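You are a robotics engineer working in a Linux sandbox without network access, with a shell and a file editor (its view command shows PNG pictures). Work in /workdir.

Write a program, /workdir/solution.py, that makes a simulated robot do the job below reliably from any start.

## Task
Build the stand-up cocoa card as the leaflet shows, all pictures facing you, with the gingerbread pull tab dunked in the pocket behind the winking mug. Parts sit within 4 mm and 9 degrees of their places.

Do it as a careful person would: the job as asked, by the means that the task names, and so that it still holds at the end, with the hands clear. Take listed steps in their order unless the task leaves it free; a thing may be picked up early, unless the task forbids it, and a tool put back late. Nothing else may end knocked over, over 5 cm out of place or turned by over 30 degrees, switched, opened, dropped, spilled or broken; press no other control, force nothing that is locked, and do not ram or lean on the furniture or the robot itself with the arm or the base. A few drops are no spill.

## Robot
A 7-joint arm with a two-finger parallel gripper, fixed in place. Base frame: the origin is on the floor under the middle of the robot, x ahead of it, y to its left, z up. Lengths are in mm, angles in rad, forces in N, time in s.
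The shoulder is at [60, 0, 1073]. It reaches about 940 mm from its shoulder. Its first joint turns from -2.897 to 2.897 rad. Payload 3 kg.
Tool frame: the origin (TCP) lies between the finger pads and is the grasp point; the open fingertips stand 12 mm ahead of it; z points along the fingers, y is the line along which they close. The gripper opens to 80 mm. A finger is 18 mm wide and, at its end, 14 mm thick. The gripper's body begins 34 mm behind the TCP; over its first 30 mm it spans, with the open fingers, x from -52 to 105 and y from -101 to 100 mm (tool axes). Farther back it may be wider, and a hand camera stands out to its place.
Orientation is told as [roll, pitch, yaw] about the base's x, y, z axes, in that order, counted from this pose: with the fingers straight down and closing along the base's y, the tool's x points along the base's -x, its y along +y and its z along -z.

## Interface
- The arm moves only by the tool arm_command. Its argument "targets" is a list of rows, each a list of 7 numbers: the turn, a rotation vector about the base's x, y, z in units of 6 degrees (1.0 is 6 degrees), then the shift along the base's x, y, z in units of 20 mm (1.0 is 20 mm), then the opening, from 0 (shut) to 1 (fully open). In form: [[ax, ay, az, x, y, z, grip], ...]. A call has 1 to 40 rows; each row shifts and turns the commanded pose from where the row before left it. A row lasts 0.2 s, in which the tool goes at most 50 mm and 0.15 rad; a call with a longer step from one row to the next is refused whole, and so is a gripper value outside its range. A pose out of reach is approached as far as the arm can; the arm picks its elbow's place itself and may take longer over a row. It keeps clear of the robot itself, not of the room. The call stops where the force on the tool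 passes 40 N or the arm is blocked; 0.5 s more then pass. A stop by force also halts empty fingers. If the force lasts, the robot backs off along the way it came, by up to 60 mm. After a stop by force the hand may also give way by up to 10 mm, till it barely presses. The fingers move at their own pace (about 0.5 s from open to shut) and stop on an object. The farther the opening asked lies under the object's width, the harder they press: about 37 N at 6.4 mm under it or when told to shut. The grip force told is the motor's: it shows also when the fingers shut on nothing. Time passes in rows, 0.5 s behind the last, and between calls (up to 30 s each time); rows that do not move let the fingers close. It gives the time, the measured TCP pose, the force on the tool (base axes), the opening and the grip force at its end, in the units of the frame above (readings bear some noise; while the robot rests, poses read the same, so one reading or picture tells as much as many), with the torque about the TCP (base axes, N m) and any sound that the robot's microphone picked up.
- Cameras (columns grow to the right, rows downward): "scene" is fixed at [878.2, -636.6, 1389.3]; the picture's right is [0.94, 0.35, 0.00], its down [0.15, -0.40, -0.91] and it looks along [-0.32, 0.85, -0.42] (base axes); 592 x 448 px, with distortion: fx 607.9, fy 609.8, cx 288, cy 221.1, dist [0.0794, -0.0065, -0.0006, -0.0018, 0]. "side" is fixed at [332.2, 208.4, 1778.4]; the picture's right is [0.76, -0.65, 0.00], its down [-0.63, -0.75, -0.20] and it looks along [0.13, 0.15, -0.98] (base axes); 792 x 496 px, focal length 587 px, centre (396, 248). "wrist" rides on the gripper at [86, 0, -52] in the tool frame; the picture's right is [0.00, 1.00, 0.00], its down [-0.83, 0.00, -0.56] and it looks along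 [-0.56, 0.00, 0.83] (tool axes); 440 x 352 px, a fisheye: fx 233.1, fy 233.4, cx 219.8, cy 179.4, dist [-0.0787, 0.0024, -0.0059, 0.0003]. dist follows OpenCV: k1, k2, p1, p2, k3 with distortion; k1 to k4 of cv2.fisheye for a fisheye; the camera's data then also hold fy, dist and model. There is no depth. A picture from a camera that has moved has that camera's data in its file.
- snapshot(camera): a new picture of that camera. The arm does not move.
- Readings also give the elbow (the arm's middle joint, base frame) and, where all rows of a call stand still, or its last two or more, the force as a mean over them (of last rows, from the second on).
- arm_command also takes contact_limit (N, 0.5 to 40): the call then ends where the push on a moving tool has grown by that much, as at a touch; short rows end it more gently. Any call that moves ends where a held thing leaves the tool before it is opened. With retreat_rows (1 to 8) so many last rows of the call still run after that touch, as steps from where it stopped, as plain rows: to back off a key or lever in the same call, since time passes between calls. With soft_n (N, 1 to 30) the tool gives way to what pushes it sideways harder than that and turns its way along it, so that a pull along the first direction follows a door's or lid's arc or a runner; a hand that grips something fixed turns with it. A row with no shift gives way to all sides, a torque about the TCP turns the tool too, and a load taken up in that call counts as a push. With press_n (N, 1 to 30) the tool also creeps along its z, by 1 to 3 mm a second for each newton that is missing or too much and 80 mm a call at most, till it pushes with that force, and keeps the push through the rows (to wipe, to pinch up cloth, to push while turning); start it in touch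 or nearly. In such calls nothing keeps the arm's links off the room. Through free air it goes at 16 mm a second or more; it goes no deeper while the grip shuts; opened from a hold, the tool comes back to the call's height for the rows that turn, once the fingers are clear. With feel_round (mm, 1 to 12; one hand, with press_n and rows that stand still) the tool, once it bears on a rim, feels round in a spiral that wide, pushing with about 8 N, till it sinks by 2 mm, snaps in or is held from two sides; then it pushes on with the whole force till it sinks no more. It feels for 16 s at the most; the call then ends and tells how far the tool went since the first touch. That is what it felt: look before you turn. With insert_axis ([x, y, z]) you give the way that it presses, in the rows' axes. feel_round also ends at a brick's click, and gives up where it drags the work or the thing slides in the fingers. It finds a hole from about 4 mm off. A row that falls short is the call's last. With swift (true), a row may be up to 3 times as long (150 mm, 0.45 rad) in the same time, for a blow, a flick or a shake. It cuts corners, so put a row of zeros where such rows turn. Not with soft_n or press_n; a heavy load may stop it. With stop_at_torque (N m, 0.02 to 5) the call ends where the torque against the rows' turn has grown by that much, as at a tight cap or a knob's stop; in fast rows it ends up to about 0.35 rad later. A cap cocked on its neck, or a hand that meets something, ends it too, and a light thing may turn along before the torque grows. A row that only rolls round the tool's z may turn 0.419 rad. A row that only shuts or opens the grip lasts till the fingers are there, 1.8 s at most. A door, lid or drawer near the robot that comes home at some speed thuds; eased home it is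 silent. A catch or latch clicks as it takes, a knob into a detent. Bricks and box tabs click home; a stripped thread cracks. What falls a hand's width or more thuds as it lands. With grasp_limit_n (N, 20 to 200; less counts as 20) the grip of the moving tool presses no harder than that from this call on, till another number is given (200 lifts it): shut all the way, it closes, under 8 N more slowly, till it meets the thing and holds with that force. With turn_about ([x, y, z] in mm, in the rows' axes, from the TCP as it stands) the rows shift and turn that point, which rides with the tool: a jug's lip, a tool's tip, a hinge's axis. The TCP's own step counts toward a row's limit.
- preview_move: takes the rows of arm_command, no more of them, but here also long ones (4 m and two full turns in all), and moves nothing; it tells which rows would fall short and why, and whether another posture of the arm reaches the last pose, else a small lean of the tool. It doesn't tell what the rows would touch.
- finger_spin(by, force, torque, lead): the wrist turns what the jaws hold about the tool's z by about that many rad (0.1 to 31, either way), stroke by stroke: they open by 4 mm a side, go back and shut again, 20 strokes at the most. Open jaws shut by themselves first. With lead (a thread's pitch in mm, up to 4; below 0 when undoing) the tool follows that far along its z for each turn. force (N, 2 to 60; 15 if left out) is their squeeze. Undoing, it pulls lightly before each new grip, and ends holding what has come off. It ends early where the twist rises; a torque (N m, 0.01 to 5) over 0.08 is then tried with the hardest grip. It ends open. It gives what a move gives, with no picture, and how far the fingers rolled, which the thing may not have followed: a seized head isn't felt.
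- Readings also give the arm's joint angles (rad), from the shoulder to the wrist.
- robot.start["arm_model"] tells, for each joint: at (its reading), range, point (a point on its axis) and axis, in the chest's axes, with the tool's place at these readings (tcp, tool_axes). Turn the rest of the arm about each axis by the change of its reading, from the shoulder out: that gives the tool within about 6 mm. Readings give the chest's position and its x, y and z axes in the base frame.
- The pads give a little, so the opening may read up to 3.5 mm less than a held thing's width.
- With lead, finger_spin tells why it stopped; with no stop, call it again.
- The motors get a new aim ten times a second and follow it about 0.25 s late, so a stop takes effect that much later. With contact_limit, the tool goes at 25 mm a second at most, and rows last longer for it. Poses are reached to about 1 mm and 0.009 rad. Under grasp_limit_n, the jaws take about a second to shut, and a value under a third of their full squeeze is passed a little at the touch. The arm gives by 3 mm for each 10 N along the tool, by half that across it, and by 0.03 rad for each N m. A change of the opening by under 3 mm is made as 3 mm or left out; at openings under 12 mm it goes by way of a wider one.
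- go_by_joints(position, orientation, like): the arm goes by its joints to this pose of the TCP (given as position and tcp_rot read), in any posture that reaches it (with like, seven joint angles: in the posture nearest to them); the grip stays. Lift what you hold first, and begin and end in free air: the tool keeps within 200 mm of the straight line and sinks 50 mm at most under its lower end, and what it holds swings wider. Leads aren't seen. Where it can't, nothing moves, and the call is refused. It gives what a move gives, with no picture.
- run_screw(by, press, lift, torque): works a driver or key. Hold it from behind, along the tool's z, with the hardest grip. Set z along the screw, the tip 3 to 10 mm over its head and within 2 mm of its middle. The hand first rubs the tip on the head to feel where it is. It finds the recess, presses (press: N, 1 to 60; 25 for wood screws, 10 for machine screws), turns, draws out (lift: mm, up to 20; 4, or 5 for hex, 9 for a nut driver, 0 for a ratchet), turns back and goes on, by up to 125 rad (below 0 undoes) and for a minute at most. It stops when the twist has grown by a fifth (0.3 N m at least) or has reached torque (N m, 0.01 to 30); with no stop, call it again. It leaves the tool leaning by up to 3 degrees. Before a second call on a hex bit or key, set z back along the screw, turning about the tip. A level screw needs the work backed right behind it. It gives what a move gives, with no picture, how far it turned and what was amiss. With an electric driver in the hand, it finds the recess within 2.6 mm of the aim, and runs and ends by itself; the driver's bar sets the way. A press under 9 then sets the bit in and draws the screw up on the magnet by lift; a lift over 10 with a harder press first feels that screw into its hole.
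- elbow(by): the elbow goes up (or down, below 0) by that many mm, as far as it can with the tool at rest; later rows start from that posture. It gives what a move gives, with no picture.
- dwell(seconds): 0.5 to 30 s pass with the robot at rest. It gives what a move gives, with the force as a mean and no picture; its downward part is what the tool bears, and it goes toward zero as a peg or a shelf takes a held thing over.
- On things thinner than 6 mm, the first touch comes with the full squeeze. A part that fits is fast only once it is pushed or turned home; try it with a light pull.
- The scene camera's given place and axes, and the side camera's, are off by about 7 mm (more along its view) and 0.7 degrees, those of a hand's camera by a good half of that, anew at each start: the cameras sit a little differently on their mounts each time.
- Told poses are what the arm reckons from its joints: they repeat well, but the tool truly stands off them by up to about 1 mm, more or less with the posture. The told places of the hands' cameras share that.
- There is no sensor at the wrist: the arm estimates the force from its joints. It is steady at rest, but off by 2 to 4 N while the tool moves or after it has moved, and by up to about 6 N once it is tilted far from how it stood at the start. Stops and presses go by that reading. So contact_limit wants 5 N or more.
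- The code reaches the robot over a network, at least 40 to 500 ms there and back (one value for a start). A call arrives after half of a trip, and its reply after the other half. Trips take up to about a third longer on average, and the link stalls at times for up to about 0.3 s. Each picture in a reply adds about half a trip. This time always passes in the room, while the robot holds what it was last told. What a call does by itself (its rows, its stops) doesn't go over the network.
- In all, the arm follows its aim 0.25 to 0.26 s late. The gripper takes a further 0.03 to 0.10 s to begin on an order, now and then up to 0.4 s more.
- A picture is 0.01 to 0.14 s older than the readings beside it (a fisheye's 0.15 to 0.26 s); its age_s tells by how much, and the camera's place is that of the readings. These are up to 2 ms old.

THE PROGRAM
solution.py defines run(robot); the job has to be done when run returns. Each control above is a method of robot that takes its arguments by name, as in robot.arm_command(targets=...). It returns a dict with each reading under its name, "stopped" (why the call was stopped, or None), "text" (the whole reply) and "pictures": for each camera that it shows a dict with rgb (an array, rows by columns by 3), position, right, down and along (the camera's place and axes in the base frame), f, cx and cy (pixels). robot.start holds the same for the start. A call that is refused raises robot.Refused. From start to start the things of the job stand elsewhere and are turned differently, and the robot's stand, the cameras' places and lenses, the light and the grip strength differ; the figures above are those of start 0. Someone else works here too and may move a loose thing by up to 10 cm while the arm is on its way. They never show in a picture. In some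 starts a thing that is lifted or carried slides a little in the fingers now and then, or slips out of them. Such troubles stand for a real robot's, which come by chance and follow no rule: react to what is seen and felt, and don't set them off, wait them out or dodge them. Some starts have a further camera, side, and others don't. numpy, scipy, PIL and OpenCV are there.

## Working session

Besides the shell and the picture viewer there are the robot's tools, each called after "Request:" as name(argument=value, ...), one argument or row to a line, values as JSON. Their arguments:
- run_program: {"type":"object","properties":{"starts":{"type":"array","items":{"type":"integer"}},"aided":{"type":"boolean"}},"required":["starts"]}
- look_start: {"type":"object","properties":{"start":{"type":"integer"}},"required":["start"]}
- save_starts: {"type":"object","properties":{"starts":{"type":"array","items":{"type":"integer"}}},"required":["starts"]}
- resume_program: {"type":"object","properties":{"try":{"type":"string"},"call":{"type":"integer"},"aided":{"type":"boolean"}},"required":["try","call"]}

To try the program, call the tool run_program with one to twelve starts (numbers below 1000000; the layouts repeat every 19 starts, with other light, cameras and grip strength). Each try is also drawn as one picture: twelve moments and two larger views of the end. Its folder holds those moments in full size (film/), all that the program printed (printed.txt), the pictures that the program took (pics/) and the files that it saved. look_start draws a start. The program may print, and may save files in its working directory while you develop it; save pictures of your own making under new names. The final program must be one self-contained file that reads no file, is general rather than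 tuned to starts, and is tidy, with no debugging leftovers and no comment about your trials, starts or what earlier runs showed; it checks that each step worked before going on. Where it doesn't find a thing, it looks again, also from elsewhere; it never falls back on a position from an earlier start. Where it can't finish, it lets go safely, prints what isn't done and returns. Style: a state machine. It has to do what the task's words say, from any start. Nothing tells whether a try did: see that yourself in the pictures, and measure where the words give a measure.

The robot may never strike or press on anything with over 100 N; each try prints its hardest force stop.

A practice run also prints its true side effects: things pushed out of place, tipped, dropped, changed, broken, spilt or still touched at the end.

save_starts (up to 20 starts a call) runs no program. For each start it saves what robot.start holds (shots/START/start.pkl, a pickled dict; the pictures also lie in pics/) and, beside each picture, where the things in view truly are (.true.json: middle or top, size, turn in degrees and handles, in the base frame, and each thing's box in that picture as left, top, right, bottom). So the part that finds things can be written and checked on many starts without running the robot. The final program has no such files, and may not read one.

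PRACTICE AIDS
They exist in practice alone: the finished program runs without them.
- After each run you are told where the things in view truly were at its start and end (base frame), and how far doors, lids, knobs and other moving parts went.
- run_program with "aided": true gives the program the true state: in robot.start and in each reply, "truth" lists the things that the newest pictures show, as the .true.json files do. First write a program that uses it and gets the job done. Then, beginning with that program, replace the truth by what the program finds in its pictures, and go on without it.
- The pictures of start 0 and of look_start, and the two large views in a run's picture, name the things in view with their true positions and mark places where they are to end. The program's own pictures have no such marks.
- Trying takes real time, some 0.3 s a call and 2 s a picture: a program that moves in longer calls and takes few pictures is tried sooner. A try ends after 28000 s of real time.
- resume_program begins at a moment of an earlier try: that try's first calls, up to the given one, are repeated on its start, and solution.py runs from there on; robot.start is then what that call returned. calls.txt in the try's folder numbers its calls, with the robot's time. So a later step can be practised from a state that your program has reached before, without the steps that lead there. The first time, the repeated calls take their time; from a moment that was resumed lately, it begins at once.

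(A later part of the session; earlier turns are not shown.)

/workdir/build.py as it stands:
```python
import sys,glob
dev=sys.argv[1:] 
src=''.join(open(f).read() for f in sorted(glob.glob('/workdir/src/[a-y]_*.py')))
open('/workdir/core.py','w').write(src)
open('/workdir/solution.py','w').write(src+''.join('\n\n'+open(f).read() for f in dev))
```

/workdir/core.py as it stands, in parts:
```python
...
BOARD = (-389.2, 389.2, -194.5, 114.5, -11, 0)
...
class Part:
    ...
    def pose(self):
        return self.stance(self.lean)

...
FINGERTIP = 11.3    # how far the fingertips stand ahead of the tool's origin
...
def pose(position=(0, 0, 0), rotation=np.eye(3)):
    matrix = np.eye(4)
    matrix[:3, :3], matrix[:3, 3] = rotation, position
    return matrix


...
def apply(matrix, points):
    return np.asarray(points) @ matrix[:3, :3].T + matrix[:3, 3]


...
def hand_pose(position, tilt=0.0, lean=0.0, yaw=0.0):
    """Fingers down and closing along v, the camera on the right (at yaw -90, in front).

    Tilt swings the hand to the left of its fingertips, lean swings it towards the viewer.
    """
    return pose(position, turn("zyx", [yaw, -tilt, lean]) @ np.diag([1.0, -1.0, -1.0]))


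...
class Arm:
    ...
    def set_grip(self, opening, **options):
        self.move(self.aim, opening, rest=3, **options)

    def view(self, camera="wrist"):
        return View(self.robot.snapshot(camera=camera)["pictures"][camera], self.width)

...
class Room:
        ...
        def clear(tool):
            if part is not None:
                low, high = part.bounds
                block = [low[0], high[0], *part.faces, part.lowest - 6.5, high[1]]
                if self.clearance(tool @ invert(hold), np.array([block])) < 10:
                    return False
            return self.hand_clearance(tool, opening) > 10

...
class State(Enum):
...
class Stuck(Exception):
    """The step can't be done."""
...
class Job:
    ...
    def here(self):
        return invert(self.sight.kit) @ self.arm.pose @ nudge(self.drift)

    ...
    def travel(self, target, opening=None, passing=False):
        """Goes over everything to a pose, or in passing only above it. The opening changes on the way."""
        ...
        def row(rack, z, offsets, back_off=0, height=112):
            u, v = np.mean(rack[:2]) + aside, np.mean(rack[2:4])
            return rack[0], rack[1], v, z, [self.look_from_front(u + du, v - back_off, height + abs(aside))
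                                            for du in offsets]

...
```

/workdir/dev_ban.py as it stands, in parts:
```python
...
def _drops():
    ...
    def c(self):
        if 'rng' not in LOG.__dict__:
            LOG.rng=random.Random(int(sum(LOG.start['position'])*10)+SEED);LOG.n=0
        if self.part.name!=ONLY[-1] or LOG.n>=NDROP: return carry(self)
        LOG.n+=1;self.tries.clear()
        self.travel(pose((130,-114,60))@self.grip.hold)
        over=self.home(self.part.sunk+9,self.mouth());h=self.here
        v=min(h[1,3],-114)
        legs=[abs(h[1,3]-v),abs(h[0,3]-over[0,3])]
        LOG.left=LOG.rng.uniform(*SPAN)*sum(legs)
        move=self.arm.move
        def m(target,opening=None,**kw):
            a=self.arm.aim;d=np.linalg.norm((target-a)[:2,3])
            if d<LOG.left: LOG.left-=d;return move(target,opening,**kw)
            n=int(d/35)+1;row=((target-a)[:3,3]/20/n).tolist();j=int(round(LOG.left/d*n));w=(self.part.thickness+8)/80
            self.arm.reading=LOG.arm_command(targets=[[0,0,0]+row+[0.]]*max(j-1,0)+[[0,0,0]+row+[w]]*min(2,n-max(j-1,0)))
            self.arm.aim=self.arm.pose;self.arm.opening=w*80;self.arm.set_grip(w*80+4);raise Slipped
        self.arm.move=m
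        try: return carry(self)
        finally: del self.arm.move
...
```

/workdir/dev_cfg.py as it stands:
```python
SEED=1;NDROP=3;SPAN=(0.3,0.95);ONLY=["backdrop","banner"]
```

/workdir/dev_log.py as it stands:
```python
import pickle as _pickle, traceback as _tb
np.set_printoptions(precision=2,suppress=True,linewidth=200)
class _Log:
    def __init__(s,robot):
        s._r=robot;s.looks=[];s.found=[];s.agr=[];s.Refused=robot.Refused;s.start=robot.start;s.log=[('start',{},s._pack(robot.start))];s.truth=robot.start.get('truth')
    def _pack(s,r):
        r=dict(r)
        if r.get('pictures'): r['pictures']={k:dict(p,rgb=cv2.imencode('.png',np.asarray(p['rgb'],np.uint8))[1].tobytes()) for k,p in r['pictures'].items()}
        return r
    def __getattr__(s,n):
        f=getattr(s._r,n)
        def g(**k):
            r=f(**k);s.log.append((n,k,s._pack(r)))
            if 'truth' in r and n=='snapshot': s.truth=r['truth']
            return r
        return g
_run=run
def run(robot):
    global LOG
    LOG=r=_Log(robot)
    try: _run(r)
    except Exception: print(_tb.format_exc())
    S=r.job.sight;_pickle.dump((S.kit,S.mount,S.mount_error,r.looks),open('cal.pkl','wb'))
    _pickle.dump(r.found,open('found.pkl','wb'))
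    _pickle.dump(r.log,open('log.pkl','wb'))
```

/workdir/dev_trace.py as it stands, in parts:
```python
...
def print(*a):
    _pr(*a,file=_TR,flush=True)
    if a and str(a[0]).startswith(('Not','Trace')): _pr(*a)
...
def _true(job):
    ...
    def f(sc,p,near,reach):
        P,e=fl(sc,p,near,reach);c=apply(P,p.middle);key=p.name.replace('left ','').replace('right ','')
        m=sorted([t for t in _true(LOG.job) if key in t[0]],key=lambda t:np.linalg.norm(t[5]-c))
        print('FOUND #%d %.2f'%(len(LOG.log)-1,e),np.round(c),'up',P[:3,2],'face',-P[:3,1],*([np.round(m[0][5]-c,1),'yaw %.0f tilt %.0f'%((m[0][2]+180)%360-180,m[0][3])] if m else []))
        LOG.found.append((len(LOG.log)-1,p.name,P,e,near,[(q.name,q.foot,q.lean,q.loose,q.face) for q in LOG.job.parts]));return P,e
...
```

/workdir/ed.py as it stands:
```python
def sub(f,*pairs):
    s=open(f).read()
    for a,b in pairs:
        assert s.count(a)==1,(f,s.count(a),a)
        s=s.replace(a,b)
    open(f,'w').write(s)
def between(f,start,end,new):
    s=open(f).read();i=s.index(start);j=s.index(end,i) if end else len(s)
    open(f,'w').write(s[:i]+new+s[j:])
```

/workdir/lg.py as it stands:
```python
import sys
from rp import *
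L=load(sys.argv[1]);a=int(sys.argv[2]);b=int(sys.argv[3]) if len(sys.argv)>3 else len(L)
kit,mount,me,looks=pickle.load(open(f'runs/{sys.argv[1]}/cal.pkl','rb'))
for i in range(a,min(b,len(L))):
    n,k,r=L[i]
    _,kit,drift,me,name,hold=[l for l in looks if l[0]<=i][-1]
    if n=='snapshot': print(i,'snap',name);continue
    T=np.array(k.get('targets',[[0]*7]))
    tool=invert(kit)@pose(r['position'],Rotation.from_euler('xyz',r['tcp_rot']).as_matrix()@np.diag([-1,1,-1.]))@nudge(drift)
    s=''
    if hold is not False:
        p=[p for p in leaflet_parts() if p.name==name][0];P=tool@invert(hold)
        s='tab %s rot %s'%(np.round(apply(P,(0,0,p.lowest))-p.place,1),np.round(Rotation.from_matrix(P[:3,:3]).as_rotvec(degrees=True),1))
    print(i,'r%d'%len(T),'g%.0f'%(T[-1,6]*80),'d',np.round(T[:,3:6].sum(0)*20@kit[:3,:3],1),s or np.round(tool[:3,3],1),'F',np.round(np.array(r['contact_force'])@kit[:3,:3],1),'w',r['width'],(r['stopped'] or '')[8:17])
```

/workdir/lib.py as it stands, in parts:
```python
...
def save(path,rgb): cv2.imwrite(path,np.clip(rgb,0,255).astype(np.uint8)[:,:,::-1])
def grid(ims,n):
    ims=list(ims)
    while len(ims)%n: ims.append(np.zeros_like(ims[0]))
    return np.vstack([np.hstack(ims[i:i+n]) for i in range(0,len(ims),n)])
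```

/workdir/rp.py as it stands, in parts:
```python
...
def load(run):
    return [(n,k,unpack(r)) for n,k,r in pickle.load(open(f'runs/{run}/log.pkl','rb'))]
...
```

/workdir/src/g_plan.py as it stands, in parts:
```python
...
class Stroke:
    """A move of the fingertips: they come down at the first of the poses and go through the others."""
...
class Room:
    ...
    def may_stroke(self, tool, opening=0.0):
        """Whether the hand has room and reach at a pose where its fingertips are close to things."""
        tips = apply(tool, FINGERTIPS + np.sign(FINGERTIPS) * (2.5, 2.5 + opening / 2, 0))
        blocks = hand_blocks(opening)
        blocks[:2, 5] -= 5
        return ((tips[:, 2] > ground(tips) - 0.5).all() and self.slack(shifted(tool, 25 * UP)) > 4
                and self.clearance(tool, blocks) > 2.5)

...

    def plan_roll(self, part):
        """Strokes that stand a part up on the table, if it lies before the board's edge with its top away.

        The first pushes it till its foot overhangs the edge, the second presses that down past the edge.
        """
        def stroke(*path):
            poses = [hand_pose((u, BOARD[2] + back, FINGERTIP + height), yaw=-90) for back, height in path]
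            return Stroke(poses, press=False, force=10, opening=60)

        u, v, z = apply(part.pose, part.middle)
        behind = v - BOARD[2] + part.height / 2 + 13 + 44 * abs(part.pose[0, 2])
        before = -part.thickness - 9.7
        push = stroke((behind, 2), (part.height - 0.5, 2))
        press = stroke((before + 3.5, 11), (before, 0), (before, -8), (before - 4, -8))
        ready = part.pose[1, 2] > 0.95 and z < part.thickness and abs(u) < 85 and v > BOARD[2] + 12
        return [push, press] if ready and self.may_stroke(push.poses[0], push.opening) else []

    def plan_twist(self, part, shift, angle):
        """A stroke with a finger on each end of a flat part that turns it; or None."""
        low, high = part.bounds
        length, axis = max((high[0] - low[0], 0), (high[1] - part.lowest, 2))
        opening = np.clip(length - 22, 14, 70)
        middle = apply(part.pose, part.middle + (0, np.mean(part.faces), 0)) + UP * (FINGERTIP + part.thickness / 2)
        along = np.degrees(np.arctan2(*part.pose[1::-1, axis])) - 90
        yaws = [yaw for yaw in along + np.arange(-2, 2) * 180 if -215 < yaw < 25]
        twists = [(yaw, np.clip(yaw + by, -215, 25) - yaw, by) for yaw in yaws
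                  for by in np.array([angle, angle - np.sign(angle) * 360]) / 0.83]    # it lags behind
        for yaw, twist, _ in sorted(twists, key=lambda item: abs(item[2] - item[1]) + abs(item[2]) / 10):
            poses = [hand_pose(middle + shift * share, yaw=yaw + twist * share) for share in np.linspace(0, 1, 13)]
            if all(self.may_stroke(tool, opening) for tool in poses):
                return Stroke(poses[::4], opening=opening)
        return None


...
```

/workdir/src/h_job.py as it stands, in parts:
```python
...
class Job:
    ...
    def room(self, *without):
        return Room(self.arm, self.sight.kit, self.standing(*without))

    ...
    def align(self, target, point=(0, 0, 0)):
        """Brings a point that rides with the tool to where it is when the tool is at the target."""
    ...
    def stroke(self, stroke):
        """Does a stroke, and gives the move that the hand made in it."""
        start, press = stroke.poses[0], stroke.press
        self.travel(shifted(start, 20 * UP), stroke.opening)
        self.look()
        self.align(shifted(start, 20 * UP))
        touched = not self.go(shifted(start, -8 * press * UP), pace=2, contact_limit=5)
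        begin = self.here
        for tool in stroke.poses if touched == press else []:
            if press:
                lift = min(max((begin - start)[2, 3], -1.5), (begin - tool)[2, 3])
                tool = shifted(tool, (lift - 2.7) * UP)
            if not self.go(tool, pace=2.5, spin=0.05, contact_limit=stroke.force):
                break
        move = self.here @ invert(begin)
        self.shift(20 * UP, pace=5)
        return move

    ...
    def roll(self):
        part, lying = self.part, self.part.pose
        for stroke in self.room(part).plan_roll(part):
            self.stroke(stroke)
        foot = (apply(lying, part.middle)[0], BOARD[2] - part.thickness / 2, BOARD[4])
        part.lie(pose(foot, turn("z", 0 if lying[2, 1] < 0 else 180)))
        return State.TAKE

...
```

```bash
cd /workdir && python3 lg.py 037_start12 108 128 | cut -c1-130; python3 - <<'E'
from rp import *
L=load('037_start12');print(L[118][2]['text'][:600])
ims=[cv2.resize(L[i][2]['pictures']['wrist']['rgb'][130:330,70:370],None,fx=2,fy=2) for i in (107,115,122)]
save('v/a.png',np.hstack(ims))
E
```

```text
108 r2 g60 d [ 1.1  3.5 -0.8] [  6.2 -78.1  32.6] F [-0.5  0.4 -0.7] w 60.4 
109 r10 g60 d [  0.   0. -20.] [  6.3 -78.1  13.2] F [0.4 1.9 0. ] w 60.4 
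110 r1 g60 d [0. 0. 0.] [  6.4 -78.   13.4] F [0.4 1.8 0. ] w 60.4 
111 r39 g60 d [ -0.  -96.7   0. ] [   6.4 -177.3   13. ] F [-1.   2.1 -0.6] w 60.4 
112 r4 g60 d [ 0.  0. 20.] [   6.3 -177.1   32.8] F [-0.1  0.7 -2.4] w 60.4 
113 r2 g60 d [0.  0.  9.9] [   6.2 -177.1   42.6] F [-0.7  0.3 -1.6] w 60.4 
114 r2 g60 d [  0.3 -30.6   0. ] [   6.6 -208.5   43.1] F [-0.4  0.9 -0.5] w 60.4 
115 snap banner
116 r11 g60 d [ -0.3  -1.  -20. ] [   5.9 -207.5   22.4] F [-0.8  0.7 -0.2] w 60.4 
117 r1 g60 d [0. 0. 0.] [   5.7 -207.5   22.6] F [-0.8  0.5 -0.3] w 60.4 
118 r5 g60 d [ -0.   -3.5 -11. ] [   6.  -211.8   13.3] F [-0.6  0.3 -0.7] w 60.4 in row 5:
119 r4 g60 d [-0.  0. 20.] [   6.3 -212.5   33.3] F [ 0.2  0.1 -1.4] w 60.4 
120 r15 g18 d [0.7 6.5 0. ] [   6.9 -205.7   33.2] F [-0.6  0.6 -1.8] w 17.9 
121 r2 g18 d [ 0.   0.  -2.7] [   7.4 -205.7   31.2] F [-0.1  0.4 -1.1] w 17.9 
122 snap banner
123 r2 g18 d [-2.5 -0.3 -0.9] [   5.8 -204.4   29.7] F [0.5 0.5 0.3] w 17.9 
124 r2 g18 d [ 0.5 -0.5  0.4] [   7.  -205.2   30.2] F [-1.1  1.1 -1. ] w 17.9 
125 r5 g18 d [  0.    3.1 -17.7] [   7.  -202.4   12.7] F [-0.   0.7 -0.1] w 17.9 
126 r4 g0 d [0. 0. 0.] [   7.  -202.4   12.9] F [-0.1  0.8 -0.3] w 0.0 
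127 r4 g16 d [0. 0. 0.] [   7.  -202.4   12.9] F [-0.   0.7 -0.3] w 16.0 
t: 233.8
position: [378.6, 256.8, 754.2]
tcp_rot: [0.0, 0.002, 0.783]
contact_force: [-0.2, 0.6, -0.7]
wrist_torque: [0.1, 0.21, 0.04]
width: 60.4
finger_force: 0.1
joint angles: [0.559, 0.394, 0.07, 2.634, -0.234, 0.12, 0.07]
elbow: [224.1, 109.0, 1332.9]
joints allow a turn about the tool's z of: [2.967, -4.363]
chest position: [0.1, 0.0, 1073.0]
chest axes: [[1.0, 0.0, 0.0], [0.0, 1.0, 0.0], [0.0, 0.0, 1.0]]
stops so far: 1, the hardest at 40 N
stopped in row 5: the force on the tool passed its limit at 40 N (the readings are from after the stop); the commanded pose is now the measured one
```

View /workdir/v/a.png

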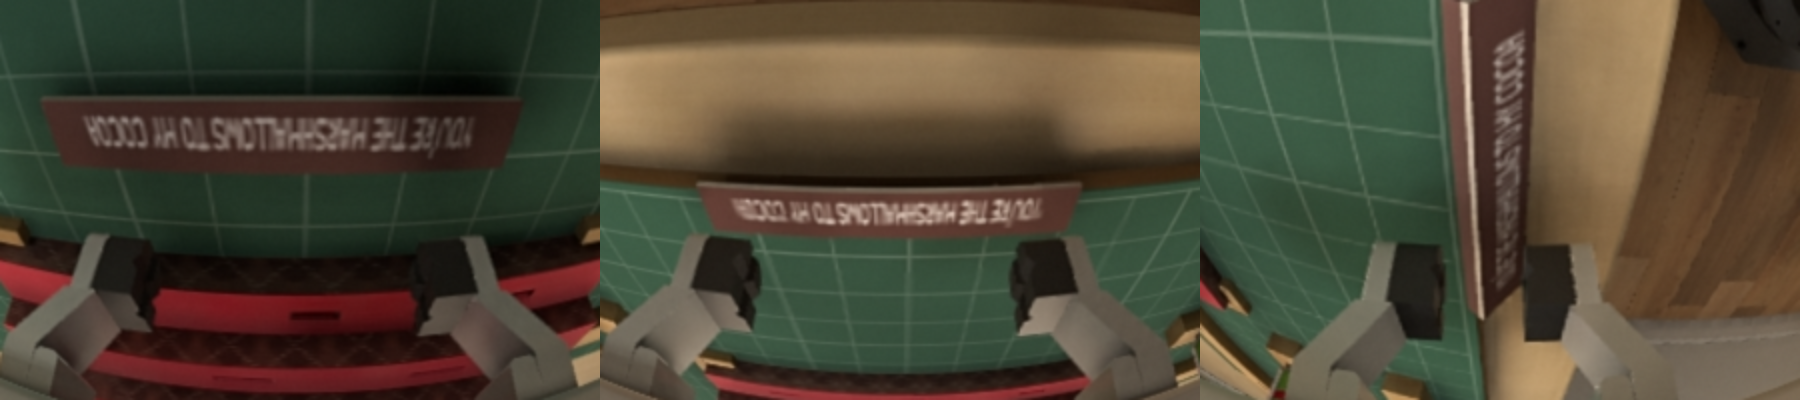

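```bash
cd /workdir && python3 - <<'E'
from ed import *
between('src/g_plan.py','    def plan_roll(','    def plan_twist(','''    def plan_roll(self, part):
        """A stroke that stands a part up on the table, if it lies before the board's edge, top away; or None.

        It pushes the part till that tips over the edge, and then pushes its foot against the board's side.
        """
        u, v, z = apply(part.pose, part.middle)
        behind = v - BOARD[2] + part.height / 2 + 13 + 44 * abs(part.pose[0, 2])
        low, against = BOARD[4] + 1.7, -part.thickness - 9.2
        path = [(behind, 2), (14, 2), (16, 15), (-35, 15), (-35, low), (against, low), (against - 4, low)]
        poses = [hand_pose((u, BOARD[2] + back, FINGERTIP + height), yaw=-90) for back, height in path]
        ready = part.pose[1, 2] > 0.95 and z < part.thickness and abs(u) < 85 and v > BOARD[2] + 12
        return Stroke(poses, press=False, force=10, opening=60) if ready and self.may_stroke(poses[0], 60) else None

''')
sub('src/h_job.py',('''        for stroke in self.room(part).plan_roll(part):
            self.stroke(stroke)
''','''        self.stroke(self.room(part).plan_roll(part))
'''))
E
cat > bt.sh <<'E'
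awk '/TOOK banner/{f=1} f' runs/$1/trace.txt | grep -e FOUND -e STROKE -e '^!' -e TOOK -e 'true-est' -e '  face' -e push -e 'END fold' -e Not | grep -v 'SEARCH -> SEARCH' | sed -e 's/  */ /g' -e 's/ face \[[^]]*\]//' -e 's/ edge.*//' -e 's/^ #[0-9]* t[0-9]* \[[^]]*\] \[[^]]*\]//' -e 's/stopped in row [0-9]*: the force on the tool//' | head -${2:-50} | cut -c1-110
E
chmod +x bt.sh; python3 build.py dev_trace.py dev_log.py dev_cfg.py dev_ban.py && python3 -c "import solution"; rm -f trace.txt
```

```text
(no output)
```

Request:
run_program(
  starts=[12],
  aided=true,
)

```text
start 12: the program ran to its end; ended at 923 s after 437 calls; force stops 0; side effects: none; picture: runs/038_start12/film.png
truly, at the start (base frame, mm): gingerbread man cutout middle [622.0, 99.0, 764.0], turned -45.0 degrees; tree biscuit cutout middle [595.0, 218.0, 767.0], turned -45.0 degrees; gingerbread girl cutout middle [548.0, 173.0, 766.0], turned -45.0 degrees; candy cane cutout middle [702.0, 111.0, 773.0], turned -45.0 degrees; snowflake cup cutout middle [275.0, 446.0, 770.0], turned -45.0 degrees; marshmallow cup cutout middle [183.0, 538.0, 770.0], turned -45.0 degrees; candy cane cutout middle [583.0, 138.0, 773.0], turned -45.0 degrees; cream topped mug cutout middle [340.0, 494.0, 777.0], turned -45.0 degrees; dotted mug cutout middle [234.0, 600.0, 773.0], turned -45.0 degrees; winking mug cutout middle [292.0, 549.0, 773.0], turned -45.0 degrees; speech bubble cutout middle [668.0, 145.0, 784.0], turned -45.0 degrees; gingerbread pull tab middle [629.0, 181.0, 784.0], turned -45.0 degrees; snowflake backdrop middle [362.0, 617.0, 795.0], turned -45.0 degrees; folded greeting banner middle [704.0, 237.0, 773.0], turned -45.0 degrees
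truly, at the end (base frame, mm): gingerbread man cutout middle [622.0, 99.0, 764.0], turned -45.0 degrees; tree biscuit cutout middle [595.0, 218.0, 767.0], turned -45.0 degrees; gingerbread girl cutout middle [548.0, 173.0, 766.0], turned -45.0 degrees; candy cane cutout middle [702.0, 112.0, 773.0], turned -45.0 degrees; snowflake cup cutout middle [276.0, 446.0, 770.0], turned -45.0 degrees; marshmallow cup cutout middle [184.0, 538.0, 770.0], turned -45.0 degrees; candy cane cutout middle [583.0, 138.0, 773.0], turned -45.0 degrees; cream topped mug cutout middle [341.0, 494.0, 777.0], turned -45.0 degrees; dotted mug cutout middle [234.0, 600.0, 773.0], turned -45.0 degrees; winking mug cutout middle [292.0, 549.0, 773.0], turned -45.0 degrees; speech bubble cutout middle [668.0, 145.0, 784.0], turned -45.0 degrees; gingerbread pull tab middle [628.0, 180.0, 784.0], turned -45.0 degrees; snowflake backdrop middle [556.0, 440.0, 824.0], turned -45.0 degrees; folded greeting banner middle [381.0, 263.0, 733.0], turned -45.0 degrees; green project board middle [495.0, 382.0, 755.0], turned -45.0 degrees; stepped card base middle [525.0, 410.0, 762.0], turned -45.0 degrees
Not done: the banner (it fell and wasn't found).
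```

```bash
cd /workdir && ./bt.sh 038_start12 60
```

```text
TOOK banner [-49.5 0. 19.7] tilt 12 0.0 0.0 w 6.5 24.8
! #101 banner CARRY -> SEARCH [-101. -113. 81.]
FOUND #110 3.09 [ -7. -100. 4.] up [-0.01 0.99 0.14] [-1.6 -0.6 -1.4] yaw 0 tilt 90
 stand true-est [-0.6 -3.4 -1.4] yaw 0 tilt 90
STROKE push at [ -7. -76. 13.] by [ 0. -138. -11.] twist 0 yaw -90 lean 0
! #123 banner ROLL -> TAKE [ -6. -212. 23.]
 stand true-est [ 2.4 11.6 3.8] yaw 0 tilt 90
! stopped #129  changed by as much as was asked; the commanded pos
! #130 banner TAKE -> SEARCH [ -6. -205. 30.]
FOUND #139 3.03 [ -7. -184. 4.] up [0.01 0.99 0.13] [-0.9 -0.7 -1.4] yaw 0 tilt 90
 stand true-est [ 0.4 -3. -1.4] yaw 0 tilt 90
STROKE press at [ -7. -184. 19.] by [ 7. 26. 0.] twist 0 yaw -90 lean 0
FOUND #158 3.10 [ 1. -158. 4.] up [-0.01 0.99 0.14] [-2.1 -0.2 -1.5] yaw 0 tilt 90
 stand true-est [-0.5 -2. -1.5] yaw 0 tilt 90
! stopped #170  changed by as much as was asked; the commanded pos
STROKE push at [ 1. -134. 13.] by [ 0. -80. -11.] twist 0 yaw -90 lean 0
! #171 banner ROLL -> TAKE [ 2. -212. 22.]
 stand true-est [ 2.2 -0.6 -1.2] yaw 0 tilt 13
 push left -102.2 at [ 53.1 -246.3]
TOOK banner [-0.3 0. 24.6] tilt 0 10.0 0.0 w 6.5 21.9
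! #184 banner CARRY -> SEARCH [ -52. -115. 84.]
FOUND #193 3.10 [ -53. -101. 4.] up [-0. 0.99 0.14] [-1.2 -0.4 -1.4] yaw 0 tilt 90
 stand true-est [-0.3 -3.5 -1.4] yaw 0 tilt 90
STROKE push at [-53. -78. 13.] by [ 0. -137. -11.] twist 0 yaw -90 lean 0
! #207 banner ROLL -> TAKE [ -53. -213. 22.]
 stand true-est [ 2.7 10.5 3.8] yaw 0 tilt 90
! stopped #213  changed by as much as was asked; the commanded pos
! #214 banner TAKE -> SEARCH [ -54. -207. 29.]
FOUND #223 2.85 [ -53. -186. 4.] up [-0. 0.99 0.14] [-0.5 -0.7 -1.2] yaw 0 tilt 90
 stand true-est [ 0.4 -3.1 -1.2] yaw 0 tilt 90
STROKE press at [-100. -185. 21.] by [53. 28. 0.] twist 0 yaw -90 lean 24
FOUND #240 3.12 [ -2. -159. 4.] up [-0. 0.99 0.11] [ 1.3 -0.8 -1.2] yaw 0 tilt 90
 stand true-est [-0.3 -2.3 -1.2] yaw 0 tilt 90
STROKE push at [ -2. -136. 13.] by [ 0. -79. -11.] twist 0 yaw -90 lean 0
! #253 banner ROLL -> TAKE [ -2. -215. 23.]
 stand true-est [ 2.4 -1. -0.2] yaw 0 tilt 0
 push left -101.7 at [ 50.8 -245.9]
TOOK banner [-0.3 0. 23.7] tilt 0 10.0 0.0 w 6.5 23.4
! #269 banner CARRY -> SEARCH [ -22. -117. 84.]
FOUND #278 3.10 [ 4. -103. 4.] up [-0. 0.99 0.13] [-2.1 -0.9 -1.4] yaw 0 tilt 90
 stand true-est [-1.2 -3.6 -1.4] yaw 0 tilt 90
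! stopped #289  changed by as much as was asked; the commanded pos
STROKE push at [ 4. -80. 13.] by [ 0. -135. -11.] twist 0 yaw -90 lean 0
! #290 banner ROLL -> TAKE [ 4. -226. 22.]
 stand true-est [ 1.3 -6.5 -7.2] yaw 0 tilt 90
! #300 banner TAKE -> SEARCH [ 4. -203. 34.]
FOUND #309 -0.03 [ -88. -198. 1.] up [ 0.01 -0.11 0.99] [89.5 -6.7 -8.8] yaw 0 tilt 90
FOUND #317 -0.89 [202. -84. 23.] up [ 0. -0.66 0.75] [-196.6 -120.8 -31.3] yaw 0 tilt 90
FOUND #325 -0.58 [ 1. -206. 1.] up [0.05 0.22 0.97] [ 0.6 1.9 -9.5] yaw 0 tilt 90
FOUND #337 -0.27 [ 53. -53. 20.] up [0.03 0.04 1. ] [ -48.2 -152.8 -28.5] yaw 0 tilt 90
FOUND #348 -0.66 [-227. -81. 11.] up [-0.02 -0.03 1. ] [ 227.9 -123.7 -18.8] yaw 0 tilt 90
FOUND #357 -0.84 [281. -83. 23.] up [ 0.01 -0.65 0.76] [-275.6 -122.1 -31.3] yaw 0 tilt 90
FOUND #365 -0.66 [-221. -53. 13.] up [ 0.12 -0.76 0.64] [ 223.5 -151.7 -21.2] yaw 0 tilt 90
FOUND #375 -0.82 [ 189. -129. 37.] up [0.67 0.28 0.69] [-183.4 -75.7 -44.8] yaw 0 tilt 90
FOUND #385 -0.82 [-302. -71. 24.] up [ 0.02 -0.16 0.99] [ 304.3 -133.1 -32.4] yaw 0 tilt 90
! #385 banner SEARCH -> GIVE_UP [-282. 2. 104.]
 face backdrop [0. 0.52] 0.85
END folded greeting [ 2.1 -205.8 -8. ] 0.0 90 [-11. -4.]
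Not done: the banner (it fell and wasn't found).
```

```bash
cd /workdir && python3 lg.py 038_start12 115 124 | cut -c1-110; python3 lg.py 038_start12 286 291 | cut -c1-110; cat > dev_roll.py <<'E'
def _rolls():
    Job.waiting=property(lambda s:[p for p in s.parts if p.name=='banner' and p not in s.placed and p.name not in s.undone])
    def choose(s):
        s.part=s.named['banner'];s.goal=np.array(s.part.place,float);return State.SPOT if s.waiting else State.LEAVE
    Job.choose=choose
    def c(self):
        LOG.n=LOG.__dict__.get('n',0)+1;self.tries.clear()
        if LOG.n>NDROP: self.undone['banner']='test over';return State.GIVE_UP
        self.travel(pose((-20+7*LOG.n,-150,22))@self.grip.hold);self.arm.set_grip(40);raise Slipped
    Job.carry=c
    def search(self,f=Job.search):
        if self.tries['picking up the banner']>3: raise Stuck('test')
        return f(self)
    Job.search=search
    roll=Job.roll
    def r(self):
        go=self.go
        def g(t,*a,**k):
            ok=go(t,*a,**k)
            if 'spin' in k and self.here[1,3]<-170:
                self.arm.view();b=[t for t in _true(self) if 'banner' in t[0]]
                print('ROLL tip',np.round(self.here[1:3,3]-(BOARD[2],FINGERTIP),1),ok,*[(np.round(t[5][1:]-(BOARD[2],0),1),round(t[2]),t[3]) for t in b])
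            return ok
        self.go=g
        try: return roll(self)
        finally: del self.go
    Job.roll=r
_rolls()
E
echo 'NDROP=4' > dev_cfg.py; python3 build.py dev_trace.py dev_log.py dev_cfg.py dev_roll.py && python3 -c "import solution"; rm -f trace.txt
```

```text
115 r10 g60 d [  0.   0. -20.] [ -6.7 -76.8  13.7] F [-0.6  1.2 -1. ] w 59.7 
116 r1 g60 d [0. 0. 0.] [ -6.6 -76.8  14. ] F [-0.6  1.1 -1.1] w 59.7 
117 r40 g60 d [   0. -104.    0.] [  -6.6 -178.7   14.2] F [-0.7  1.6 -0.6] w 59.7 
118 r6 g60 d [-0.  2. 13.] [  -6.6 -176.2   26.8] F [-0.4 -0.4 -0.7] w 59.7 
119 r21 g60 d [  0. -51.   0.] [  -7.  -227.4   27.6] F [-0.3  1.6 -0.6] w 59.7 
120 r10 g60 d [  0.    0.  -24.3] [  -6.7 -227.2    2.8] F [-1.   0.3  0.3] w 59.7 
121 r8 g60 d [ 0.  18.8  0. ] [  -6.  -208.6    2.9] F [-1.6 -0.3 -0.4] w 59.7 
122 r2 g60 d [-0. -4.  0.] [  -6.8 -211.3    3.3] F [-0.6  0.1 -0.9] w 59.7 
123 r4 g60 d [-0. -0. 20.] [  -6.5 -211.7   22.8] F [-0.1 -0.  -1.2] w 59.7 
286 r6 g60 d [-0.  2. 13.] [   3.5 -179.4   26.3] F [-0.6  0.1 -0.6] w 59.7 
287 r21 g60 d [ -0. -51.   0.] [   3.9 -229.7   26.7] F [ 0.1  1.8 -0.9] w 59.7 
288 r10 g60 d [  0.    0.  -24.3] [   3.6 -229.9    2.5] F [-0.4  0.6  0.2] w 59.7 
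289 r8 g60 d [ 0.  18.8  0. ] [   3.2 -225.8    2.4] F [-0.3 -1.6 -0.9] w 59.7 in row 5:
290 r4 g60 d [-0.  0. 20.] [   3.6 -225.8   21.8] F [-0.4  0.4 -0.3] w 59.7 
```

Request:
run_program(
  starts=[12],
  aided=true,
)

```text
start 12: the program ran to its end; ended at 424 s after 207 calls; force stops 0; side effects: none; picture: runs/039_start12/film.png
truly, at the start (base frame, mm): gingerbread man cutout middle [622.0, 99.0, 764.0], turned -45.0 degrees; tree biscuit cutout middle [595.0, 218.0, 767.0], turned -45.0 degrees; gingerbread girl cutout middle [548.0, 173.0, 766.0], turned -45.0 degrees; candy cane cutout middle [702.0, 111.0, 773.0], turned -45.0 degrees; snowflake cup cutout middle [275.0, 446.0, 770.0], turned -45.0 degrees; marshmallow cup cutout middle [183.0, 538.0, 770.0], turned -45.0 degrees; candy cane cutout middle [583.0, 138.0, 773.0], turned -45.0 degrees; cream topped mug cutout middle [340.0, 494.0, 777.0], turned -45.0 degrees; dotted mug cutout middle [234.0, 600.0, 773.0], turned -45.0 degrees; winking mug cutout middle [292.0, 549.0, 773.0], turned -45.0 degrees; speech bubble cutout middle [668.0, 145.0, 784.0], turned -45.0 degrees; gingerbread pull tab middle [629.0, 181.0, 784.0], turned -45.0 degrees; snowflake backdrop middle [362.0, 617.0, 795.0], turned -45.0 degrees; folded greeting banner middle [704.0, 237.0, 773.0], turned -45.0 degrees
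truly, at the end (base frame, mm): gingerbread man cutout middle [622.0, 99.0, 764.0], turned -45.0 degrees; tree biscuit cutout middle [595.0, 218.0, 767.0], turned -45.0 degrees; gingerbread girl cutout middle [548.0, 173.0, 766.0], turned -45.0 degrees; candy cane cutout middle [702.0, 112.0, 773.0], turned -45.0 degrees; snowflake cup cutout middle [276.0, 446.0, 770.0], turned -45.0 degrees; marshmallow cup cutout middle [183.0, 538.0, 770.0], turned -45.0 degrees; candy cane cutout middle [583.0, 138.0, 773.0], turned -45.0 degrees; cream topped mug cutout middle [341.0, 494.0, 777.0], turned -45.0 degrees; dotted mug cutout middle [234.0, 600.0, 773.0], turned -45.0 degrees; winking mug cutout middle [292.0, 549.0, 773.0], turned -45.0 degrees; speech bubble cutout middle [668.0, 145.0, 784.0], turned -45.0 degrees; gingerbread pull tab middle [629.0, 180.0, 784.0], turned -45.0 degrees; snowflake backdrop middle [361.0, 616.0, 795.0], turned -45.0 degrees; folded greeting banner middle [375.0, 269.0, 733.0], turned -45.0 degrees; green project board middle [495.0, 382.0, 755.0], turned -45.0 degrees; stepped card base middle [523.0, 410.0, 762.0], turned -45.0 degrees
Not done: the banner (it fell and wasn't found).
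```

```bash
cd /workdir && grep -e '^ROLL' -e TOOK -e Trace -e Error runs/039_start12/trace.txt | sed -e 's/  */ /g' -e 's/array//' | cut -c1-90 | head -50
```

```text
TOOK banner [-49.4 0. 18.9] tilt 12 0.0 0.0 w 6.5 22.6
ROLL tip [15.8 2.2] True (([-11. , -5.2]), 0, 43)
ROLL tip [17.3 15.7] True (([-11. , -5.2]), 0, 43)
ROLL tip [-33.3 15.5] True (([-11. , -5.2]), 0, 43)
ROLL tip [-33.5 -8.5] True (([-11. , -5.2]), 0, 43)
ROLL tip [-17.3 -8.9] True (([-5.3, -1.2]), 0, 1)
ROLL tip [-18.3 -8.9] True (([-4.6, -1.2]), 0, 0)
TOOK banner [ 0.7 0. 24.5] tilt 0 10.0 0.0 w 6.5 23.0
ROLL tip [14.3 2.4] True (([-14.7, -8.2]), 1, 90)
ROLL tip [16.3 15.2] True (([-14.7, -8.2]), 1, 90)
ROLL tip [-34.5 15.3] True (([-14.7, -8.2]), 1, 90)
ROLL tip [-34.5 -8.4] True (([-14. , -8.2]), 1, 90)
ROLL tip [-30.4 -8.4] False (([-11.1, -7.2]), 0, 90)
```

```bash
cd /workdir && python3 - <<'E'
from ed import *
between('src/g_plan.py','    def plan_roll(','    def plan_twist(','''    def plan_roll(self, part):
        """Strokes that stand a part up on the table, if it lies before the board's edge with its top away.

        They push it halfway over the edge, tip it there, and push its foot against the board's side.
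        The paths are those of the fingertips' edge: how far behind the board's edge, and how high.
        """
        def stroke(side, *path):
            poses = [hand_pose((u, BOARD[2] + back + 9 * side, FINGERTIP + height), yaw=-90) for back, height in path]
            return Stroke(poses, press=False, force=10, opening=60)

        u, v, z = apply(part.pose, part.middle)
        behind = v - BOARD[2] + part.height / 2 + 4 + 44 * abs(part.pose[0, 2])
        low = BOARD[4] + 1.7
        strokes = [stroke(1, (behind, 2), (12, 2), (10, 2), (12, 2)),
                   stroke(-1, (-5.5, 9), (-8.7, 3.2), (-9.3, 1.2), (-12, 3)),
                   stroke(-1, (-26, low), (-7.3, low), (-11, low))]
        ready = part.pose[1, 2] > 0.95 and z < part.thickness and abs(u) < 85 and v > BOARD[2] + 3
        return strokes if ready and self.may_stroke(strokes[0].poses[0], 60) else []

''')
sub('src/h_job.py',('''        self.stroke(self.room(part).plan_roll(part))
''','''        for stroke in self.room(part).plan_roll(part):
            self.stroke(stroke)
'''),
('''            if not self.go(tool, pace=2.5, spin=0.05, contact_limit=stroke.force):
                break
''','''            if not self.go(tool, pace=2.5, spin=0.05, contact_limit=stroke.force):
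                break
            if not press:
                self.align(tool)
'''))
E
sed -i 's/self.here\[1,3\]<-170/self.here[1,3]<-174.5/' dev_roll.py
echo 'NDROP=5' > dev_cfg.py; python3 build.py dev_trace.py dev_log.py dev_cfg.py dev_roll.py && python3 -c "import solution"; rm -f trace.txt
```

```text
(no output)
```

Request:
run_program(
  starts=[12],
  aided=true,
)

```text
start 12: the program ran to its end; ended at 374 s after 193 calls; force stops 0; side effects: none; picture: runs/040_start12/film.png
truly, at the start (base frame, mm): gingerbread man cutout middle [622.0, 99.0, 764.0], turned -45.0 degrees; tree biscuit cutout middle [595.0, 218.0, 767.0], turned -45.0 degrees; gingerbread girl cutout middle [548.0, 173.0, 766.0], turned -45.0 degrees; candy cane cutout middle [702.0, 111.0, 773.0], turned -45.0 degrees; snowflake cup cutout middle [275.0, 446.0, 770.0], turned -45.0 degrees; marshmallow cup cutout middle [183.0, 538.0, 770.0], turned -45.0 degrees; candy cane cutout middle [583.0, 138.0, 773.0], turned -45.0 degrees; cream topped mug cutout middle [340.0, 494.0, 777.0], turned -45.0 degrees; dotted mug cutout middle [234.0, 600.0, 773.0], turned -45.0 degrees; winking mug cutout middle [292.0, 549.0, 773.0], turned -45.0 degrees; speech bubble cutout middle [668.0, 145.0, 784.0], turned -45.0 degrees; gingerbread pull tab middle [629.0, 181.0, 784.0], turned -45.0 degrees; snowflake backdrop middle [362.0, 617.0, 795.0], turned -45.0 degrees; folded greeting banner middle [704.0, 237.0, 773.0], turned -45.0 degrees
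truly, at the end (base frame, mm): gingerbread man cutout middle [622.0, 99.0, 764.0], turned -45.0 degrees; tree biscuit cutout middle [595.0, 218.0, 767.0], turned -45.0 degrees; gingerbread girl cutout middle [548.0, 173.0, 766.0], turned -45.0 degrees; candy cane cutout middle [702.0, 112.0, 773.0], turned -45.0 degrees; snowflake cup cutout middle [276.0, 446.0, 770.0], turned -45.0 degrees; marshmallow cup cutout middle [183.0, 538.0, 770.0], turned -45.0 degrees; candy cane cutout middle [583.0, 138.0, 773.0], turned -45.0 degrees; cream topped mug cutout middle [341.0, 494.0, 777.0], turned -45.0 degrees; dotted mug cutout middle [234.0, 600.0, 773.0], turned -45.0 degrees; winking mug cutout middle [292.0, 549.0, 773.0], turned -45.0 degrees; speech bubble cutout middle [668.0, 145.0, 784.0], turned -45.0 degrees; gingerbread pull tab middle [629.0, 181.0, 784.0], turned -45.0 degrees; snowflake backdrop middle [362.0, 616.0, 795.0], turned -45.0 degrees; folded greeting banner middle [369.0, 274.0, 733.0], turned -45.0 degrees; green project board middle [495.0, 382.0, 755.0], turned -45.0 degrees; stepped card base middle [523.0, 410.0, 762.0], turned -45.0 degrees
Not done: the banner (it fell and wasn't found).
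```

```bash
cd /workdir && grep -e '^ROLL' -e TOOK -e Trace -e Error -e stopped runs/040_start12/trace.txt | sed -e 's/  */ /g' -e 's/array//' -e 's/[()]//g' -e 's/ROLL tip//' -e 's/True//' | cut -c1-90 | awk '/TOOK/{print "";print;next}{printf "%s |",$0}' | head -50
```

```text
TOOK banner [-49.7 0. 19.7] tilt 18 0.0 0.0 w 6.5 23.1
 [19.1 1.9]  [0.1, 2.8], 0, 90 | [-13.8 9.6]  [0.2, 2.8], 0, 90 | [-17.6 2.8]  [-11.8, -8.2], 0, 90 | [-18.6 1.3]  [-11.8, -8.2], 0, 90 | [-21.7 2.7]  [-11.8, -8.2], 0, 90 | [-35.1 -9.1]  [-11.6, -8.2], 0, 90 |! stopped #95 stopped in row 6: the force on the tool changed by as much as was asked; the | [-30. -9.] False [-11.6, -8.2], 0, 90 |
```

```bash
cd /workdir && python3 - <<'E'
from rp import *
L=load('040_start12');idx=[i for i in range(70,100) if L[i][0]=='snapshot'];print(idx)
ims=[cv2.resize(L[i][2]['pictures']['wrist']['rgb'][150:330,90:350],None,fx=2,fy=2) for i in idx[-7:-1]]
save('v/a.png',grid(ims,3))
E
```

```text
[74, 77, 82, 84, 86, 91, 94, 96]
```

View /workdir/v/a.png

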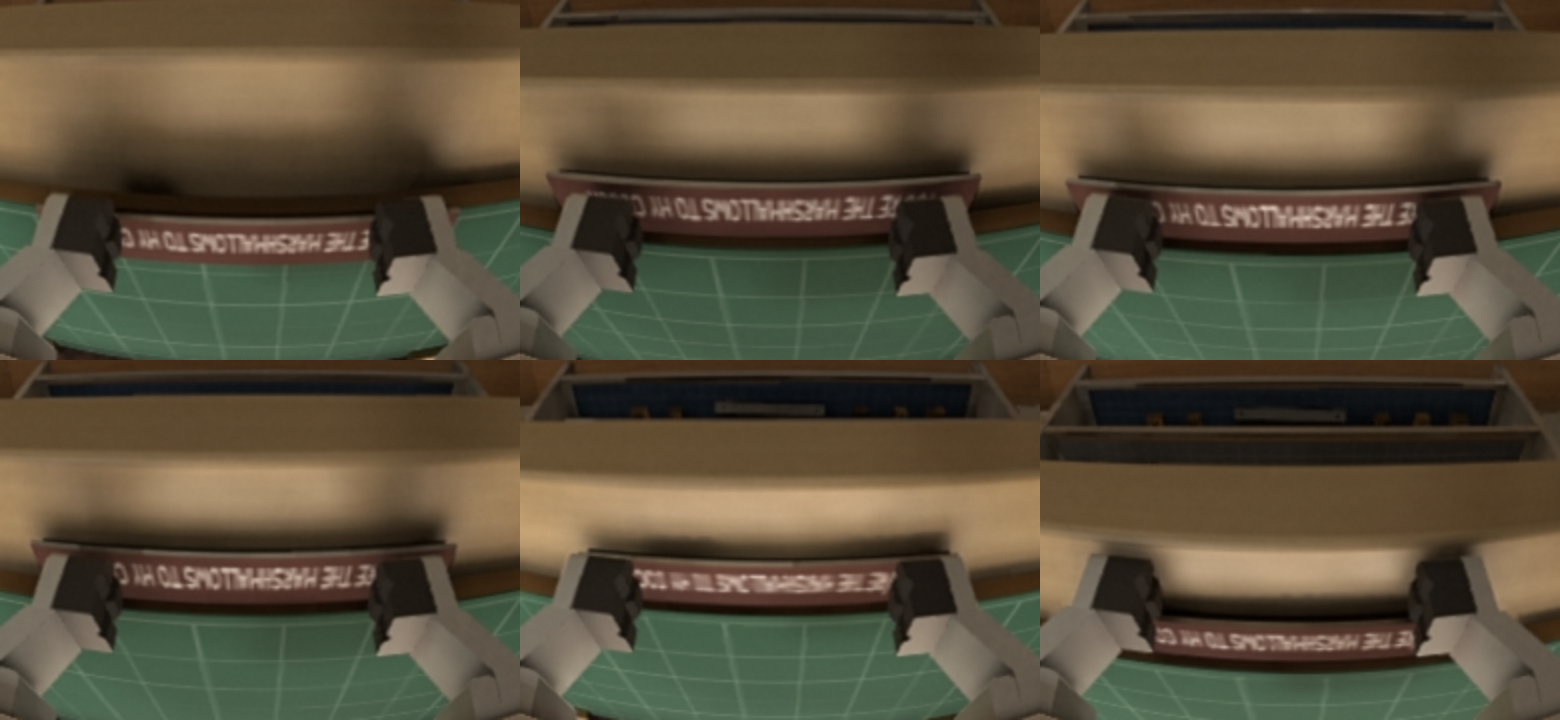

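```bash
cd /workdir && python3 - <<'E'
from ed import *
sub('src/g_plan.py',('stroke(-1, (-5.5, 9), (-8.7, 3.2), (-9.3, 1.2), (-12, 3)),','stroke(-1, (-6.5, 9), (-7.3, 2), (-7.5, -8), (-11, -8)),'))
E
cat > rt.sh <<'E'
grep -e '^ROLL' -e TOOK -e Trace -e Error -e stopped runs/$1/trace.txt | sed -e 's/  */ /g' -e 's/array//' -e 's/[()]//g' -e 's/ROLL tip//' -e 's/True//' -e 's/stopped in row.*on the tool//' -e 's/by as much.*//' -e 's/the readings.*//'| cut -c1-90 | awk '/TOOK/{print "";print;next}{printf "%s |",$0}' | head -50
E
chmod +x rt.sh; python3 build.py dev_trace.py dev_log.py dev_cfg.py dev_roll.py && python3 -c "import solution"; rm -f trace.txt
```

```text
(no output)
```

Request:
run_program(
  starts=[12],
  aided=true,
)

```text
start 12: the program ran to its end; ended at 660 s after 404 calls; force stops 0; side effects: none; picture: runs/041_start12/film.png
truly, at the start (base frame, mm): gingerbread man cutout middle [622.0, 99.0, 764.0], turned -45.0 degrees; tree biscuit cutout middle [595.0, 218.0, 767.0], turned -45.0 degrees; gingerbread girl cutout middle [548.0, 173.0, 766.0], turned -45.0 degrees; candy cane cutout middle [702.0, 111.0, 773.0], turned -45.0 degrees; snowflake cup cutout middle [275.0, 446.0, 770.0], turned -45.0 degrees; marshmallow cup cutout middle [183.0, 538.0, 770.0], turned -45.0 degrees; candy cane cutout middle [583.0, 138.0, 773.0], turned -45.0 degrees; cream topped mug cutout middle [340.0, 494.0, 777.0], turned -45.0 degrees; dotted mug cutout middle [234.0, 600.0, 773.0], turned -45.0 degrees; winking mug cutout middle [292.0, 549.0, 773.0], turned -45.0 degrees; speech bubble cutout middle [668.0, 145.0, 784.0], turned -45.0 degrees; gingerbread pull tab middle [629.0, 181.0, 784.0], turned -45.0 degrees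; snowflake backdrop middle [362.0, 617.0, 795.0], turned -45.0 degrees; folded greeting banner middle [704.0, 237.0, 773.0], turned -45.0 degrees
truly, at the end (base frame, mm): gingerbread man cutout middle [632.0, 108.0, 764.0], turned -45.0 degrees; tree biscuit cutout middle [604.0, 227.0, 767.0], turned -45.0 degrees; gingerbread girl cutout middle [557.0, 182.0, 766.0], turned -45.0 degrees; candy cane cutout middle [711.0, 121.0, 773.0], turned -45.0 degrees; snowflake cup cutout middle [284.0, 454.0, 770.0], turned -45.0 degrees; marshmallow cup cutout middle [192.0, 546.0, 770.0], turned -45.0 degrees; candy cane cutout middle [592.0, 147.0, 773.0], turned -45.0 degrees; cream topped mug cutout middle [348.0, 500.0, 777.0], turned -45.0 degrees; dotted mug cutout middle [243.0, 608.0, 773.0], turned -45.0 degrees; winking mug cutout middle [301.0, 557.0, 773.0], turned -45.0 degrees; speech bubble cutout middle [678.0, 154.0, 784.0], turned -45.0 degrees; gingerbread pull tab middle [639.0, 191.0, 784.0], turned -45.0 degrees; snowflake backdrop middle [376.0, 631.0, 795.0], turned -45.0 degrees; folded greeting banner middle [430.0, 313.0, 744.0], turned -45.0 degrees; green project board middle [504.0, 391.0, 755.0], turned -45.0 degrees; stepped card base middle [532.0, 419.0, 762.0], turned -45.0 degrees
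Not done: the banner (test over).
```

```bash
cd /workdir && ./rt.sh 041_start12
```

```text
TOOK banner [-49.4 0. 18.9] tilt 12 0.0 0.0 w 6.5 23.2
 [19.2 2.1]  [0.2, 2.8], 0, 90 | [-15.6 9.3]  [0.2, 2.8], 0, 90 | [-18.2 2.8]  [-1.2, 4.8], 0, 46 |! stopped #77  changed  | [-16.9 -2.5] False [-4. , -1.2], 0, 1 | [-34.6 -8.7]  [-5.4, -1.2], 0, 1 | [-17.7 -9.1]  [-5.4, -1.2], 0, 1 | [-16.7 -9.3]  [-4. , -1.2], 0, 1 |
TOOK banner [-0.5 0. 23.8] tilt 0 10.0 0.0 w 6.5 23.8
 [18.9 1.8]  [-0.6, 2.8], 0, 90 | [19.2 2.1]  [-0.6, 2.8], 0, 90 | [-15.8 8.8]  [-0.7, 2.8], 0, 90 | [-16.7 2.4]  [-6.4, -3.2], 0, 31 |! stopped #142  changed  | [-19.1 -3. ] False [-3.5, -1.2], 0, 1 | [-34.7 -9.5]  [-4.9, -1.2], 0, 1 | [-17.6 -9.9]  [-4.9, -1.2], 0, 1 | [-16.3 -8.2]  [-4.2, -1.2], 0, 0 |
TOOK banner [ 0.4 0. 24.7] tilt 0 10.0 0.0 w 6.5 22.6
 [19.5 2.3]  [0.5, 2.8], 0, 90 | [-15. 8.7]  [-1.2, 2.8], 0, 90 | [-16.8 2.9]  [-6.2, -3.2], 0, 25 | [-15.9 -7.8]  [-3.3, -1.2], 0, 0 | [-18.8 -8. ]  [-4.7, -1.2], 0, 9 | [-35.2 -8.3]  [-6.5, -3.2], 0, 24 | [-17.3 -8.9]  [-4.4, -1.2], 0, 0 | [-17.3 -9.1]  [-4.4, -1.2], 0, 1 |
TOOK banner [ 0.3 0. 23.8] tilt 0 10.0 0.0 w 6.5 22.5
 [18.8 1.4]  [-0.5, 2.8], 0, 90 | [-16.1 8.8]  [-0.6, 2.8], 0, 90 | [-17.3 2.4]  [-4.8, -0.2], 0, 10 |! stopped #298  changed  | [-17.3 1. ] False [-4.8, -2.2], 0, 15 | [-35.3 -9. ]  [-10.7, -5.2], 0, 42 | [-17.1 -9.2]  [-5.1, -1.2], 0, 1 | [-18.5 -9.1]  [-5.1, -1.2], 0, 0 |
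TOOK banner [-0.2 0. 23.8] tilt 0 10.0 0.0 w 6.5 23.1
 [19.1 1.3]  [0.2, 2.8], 0, 90 | [-15.8 8.7]  [0.3, 2.8], 0, 90 | [-17.4 2.1]  [-5.4, -2.2], 0, 18 |! stopped #367  changed  | [-14.1 -3.5] False [-1.8, -1.2], 0, 0 | [-35.4 -8.7]  [-10.7, -5.2], 0, 43 | [-17.4 -10. ]  [-5. , -1.2], 0, 1 | [-15.9 -7. ]  [-2.9, -1.2], 0, 0 |
TOOK banner [-0.4 0. 24. ] tilt 0 10.0 0.0 w 6.5 23.5
```

```bash
cd /workdir && python3 - <<'E'
from ed import *
sub('src/g_plan.py',('(-26, low), (-7.3, low), (-11, low)','(-26, low), (-8, low), (-11, low)'),('return Stroke(poses, press=False, force=10, opening=60)','return Stroke(poses, press=False, opening=60)'))
s=open('dev_ban.py').read()
s=s.replace("        self.travel(pose((130,-114,60))@self.grip.hold)\n","        if LOG.n>1: self.travel(pose((250,-114,60))@self.grip.hold)\n")
open('dev_ban.py','w').write(s)
E
echo 'SEED=3;NDROP=2;SPAN=(0.05,0.95);ONLY=["speech bubble","pull tab","winking mug","gingerbread girl","left candy cane","right candy cane","tree biscuit","gingerbread man","backdrop","banner"]' > dev_cfg.py; python3 build.py dev_trace.py dev_log.py dev_cfg.py dev_ban.py && python3 -c "import solution"; rm -f trace.txt
```

```text
(no output)
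```

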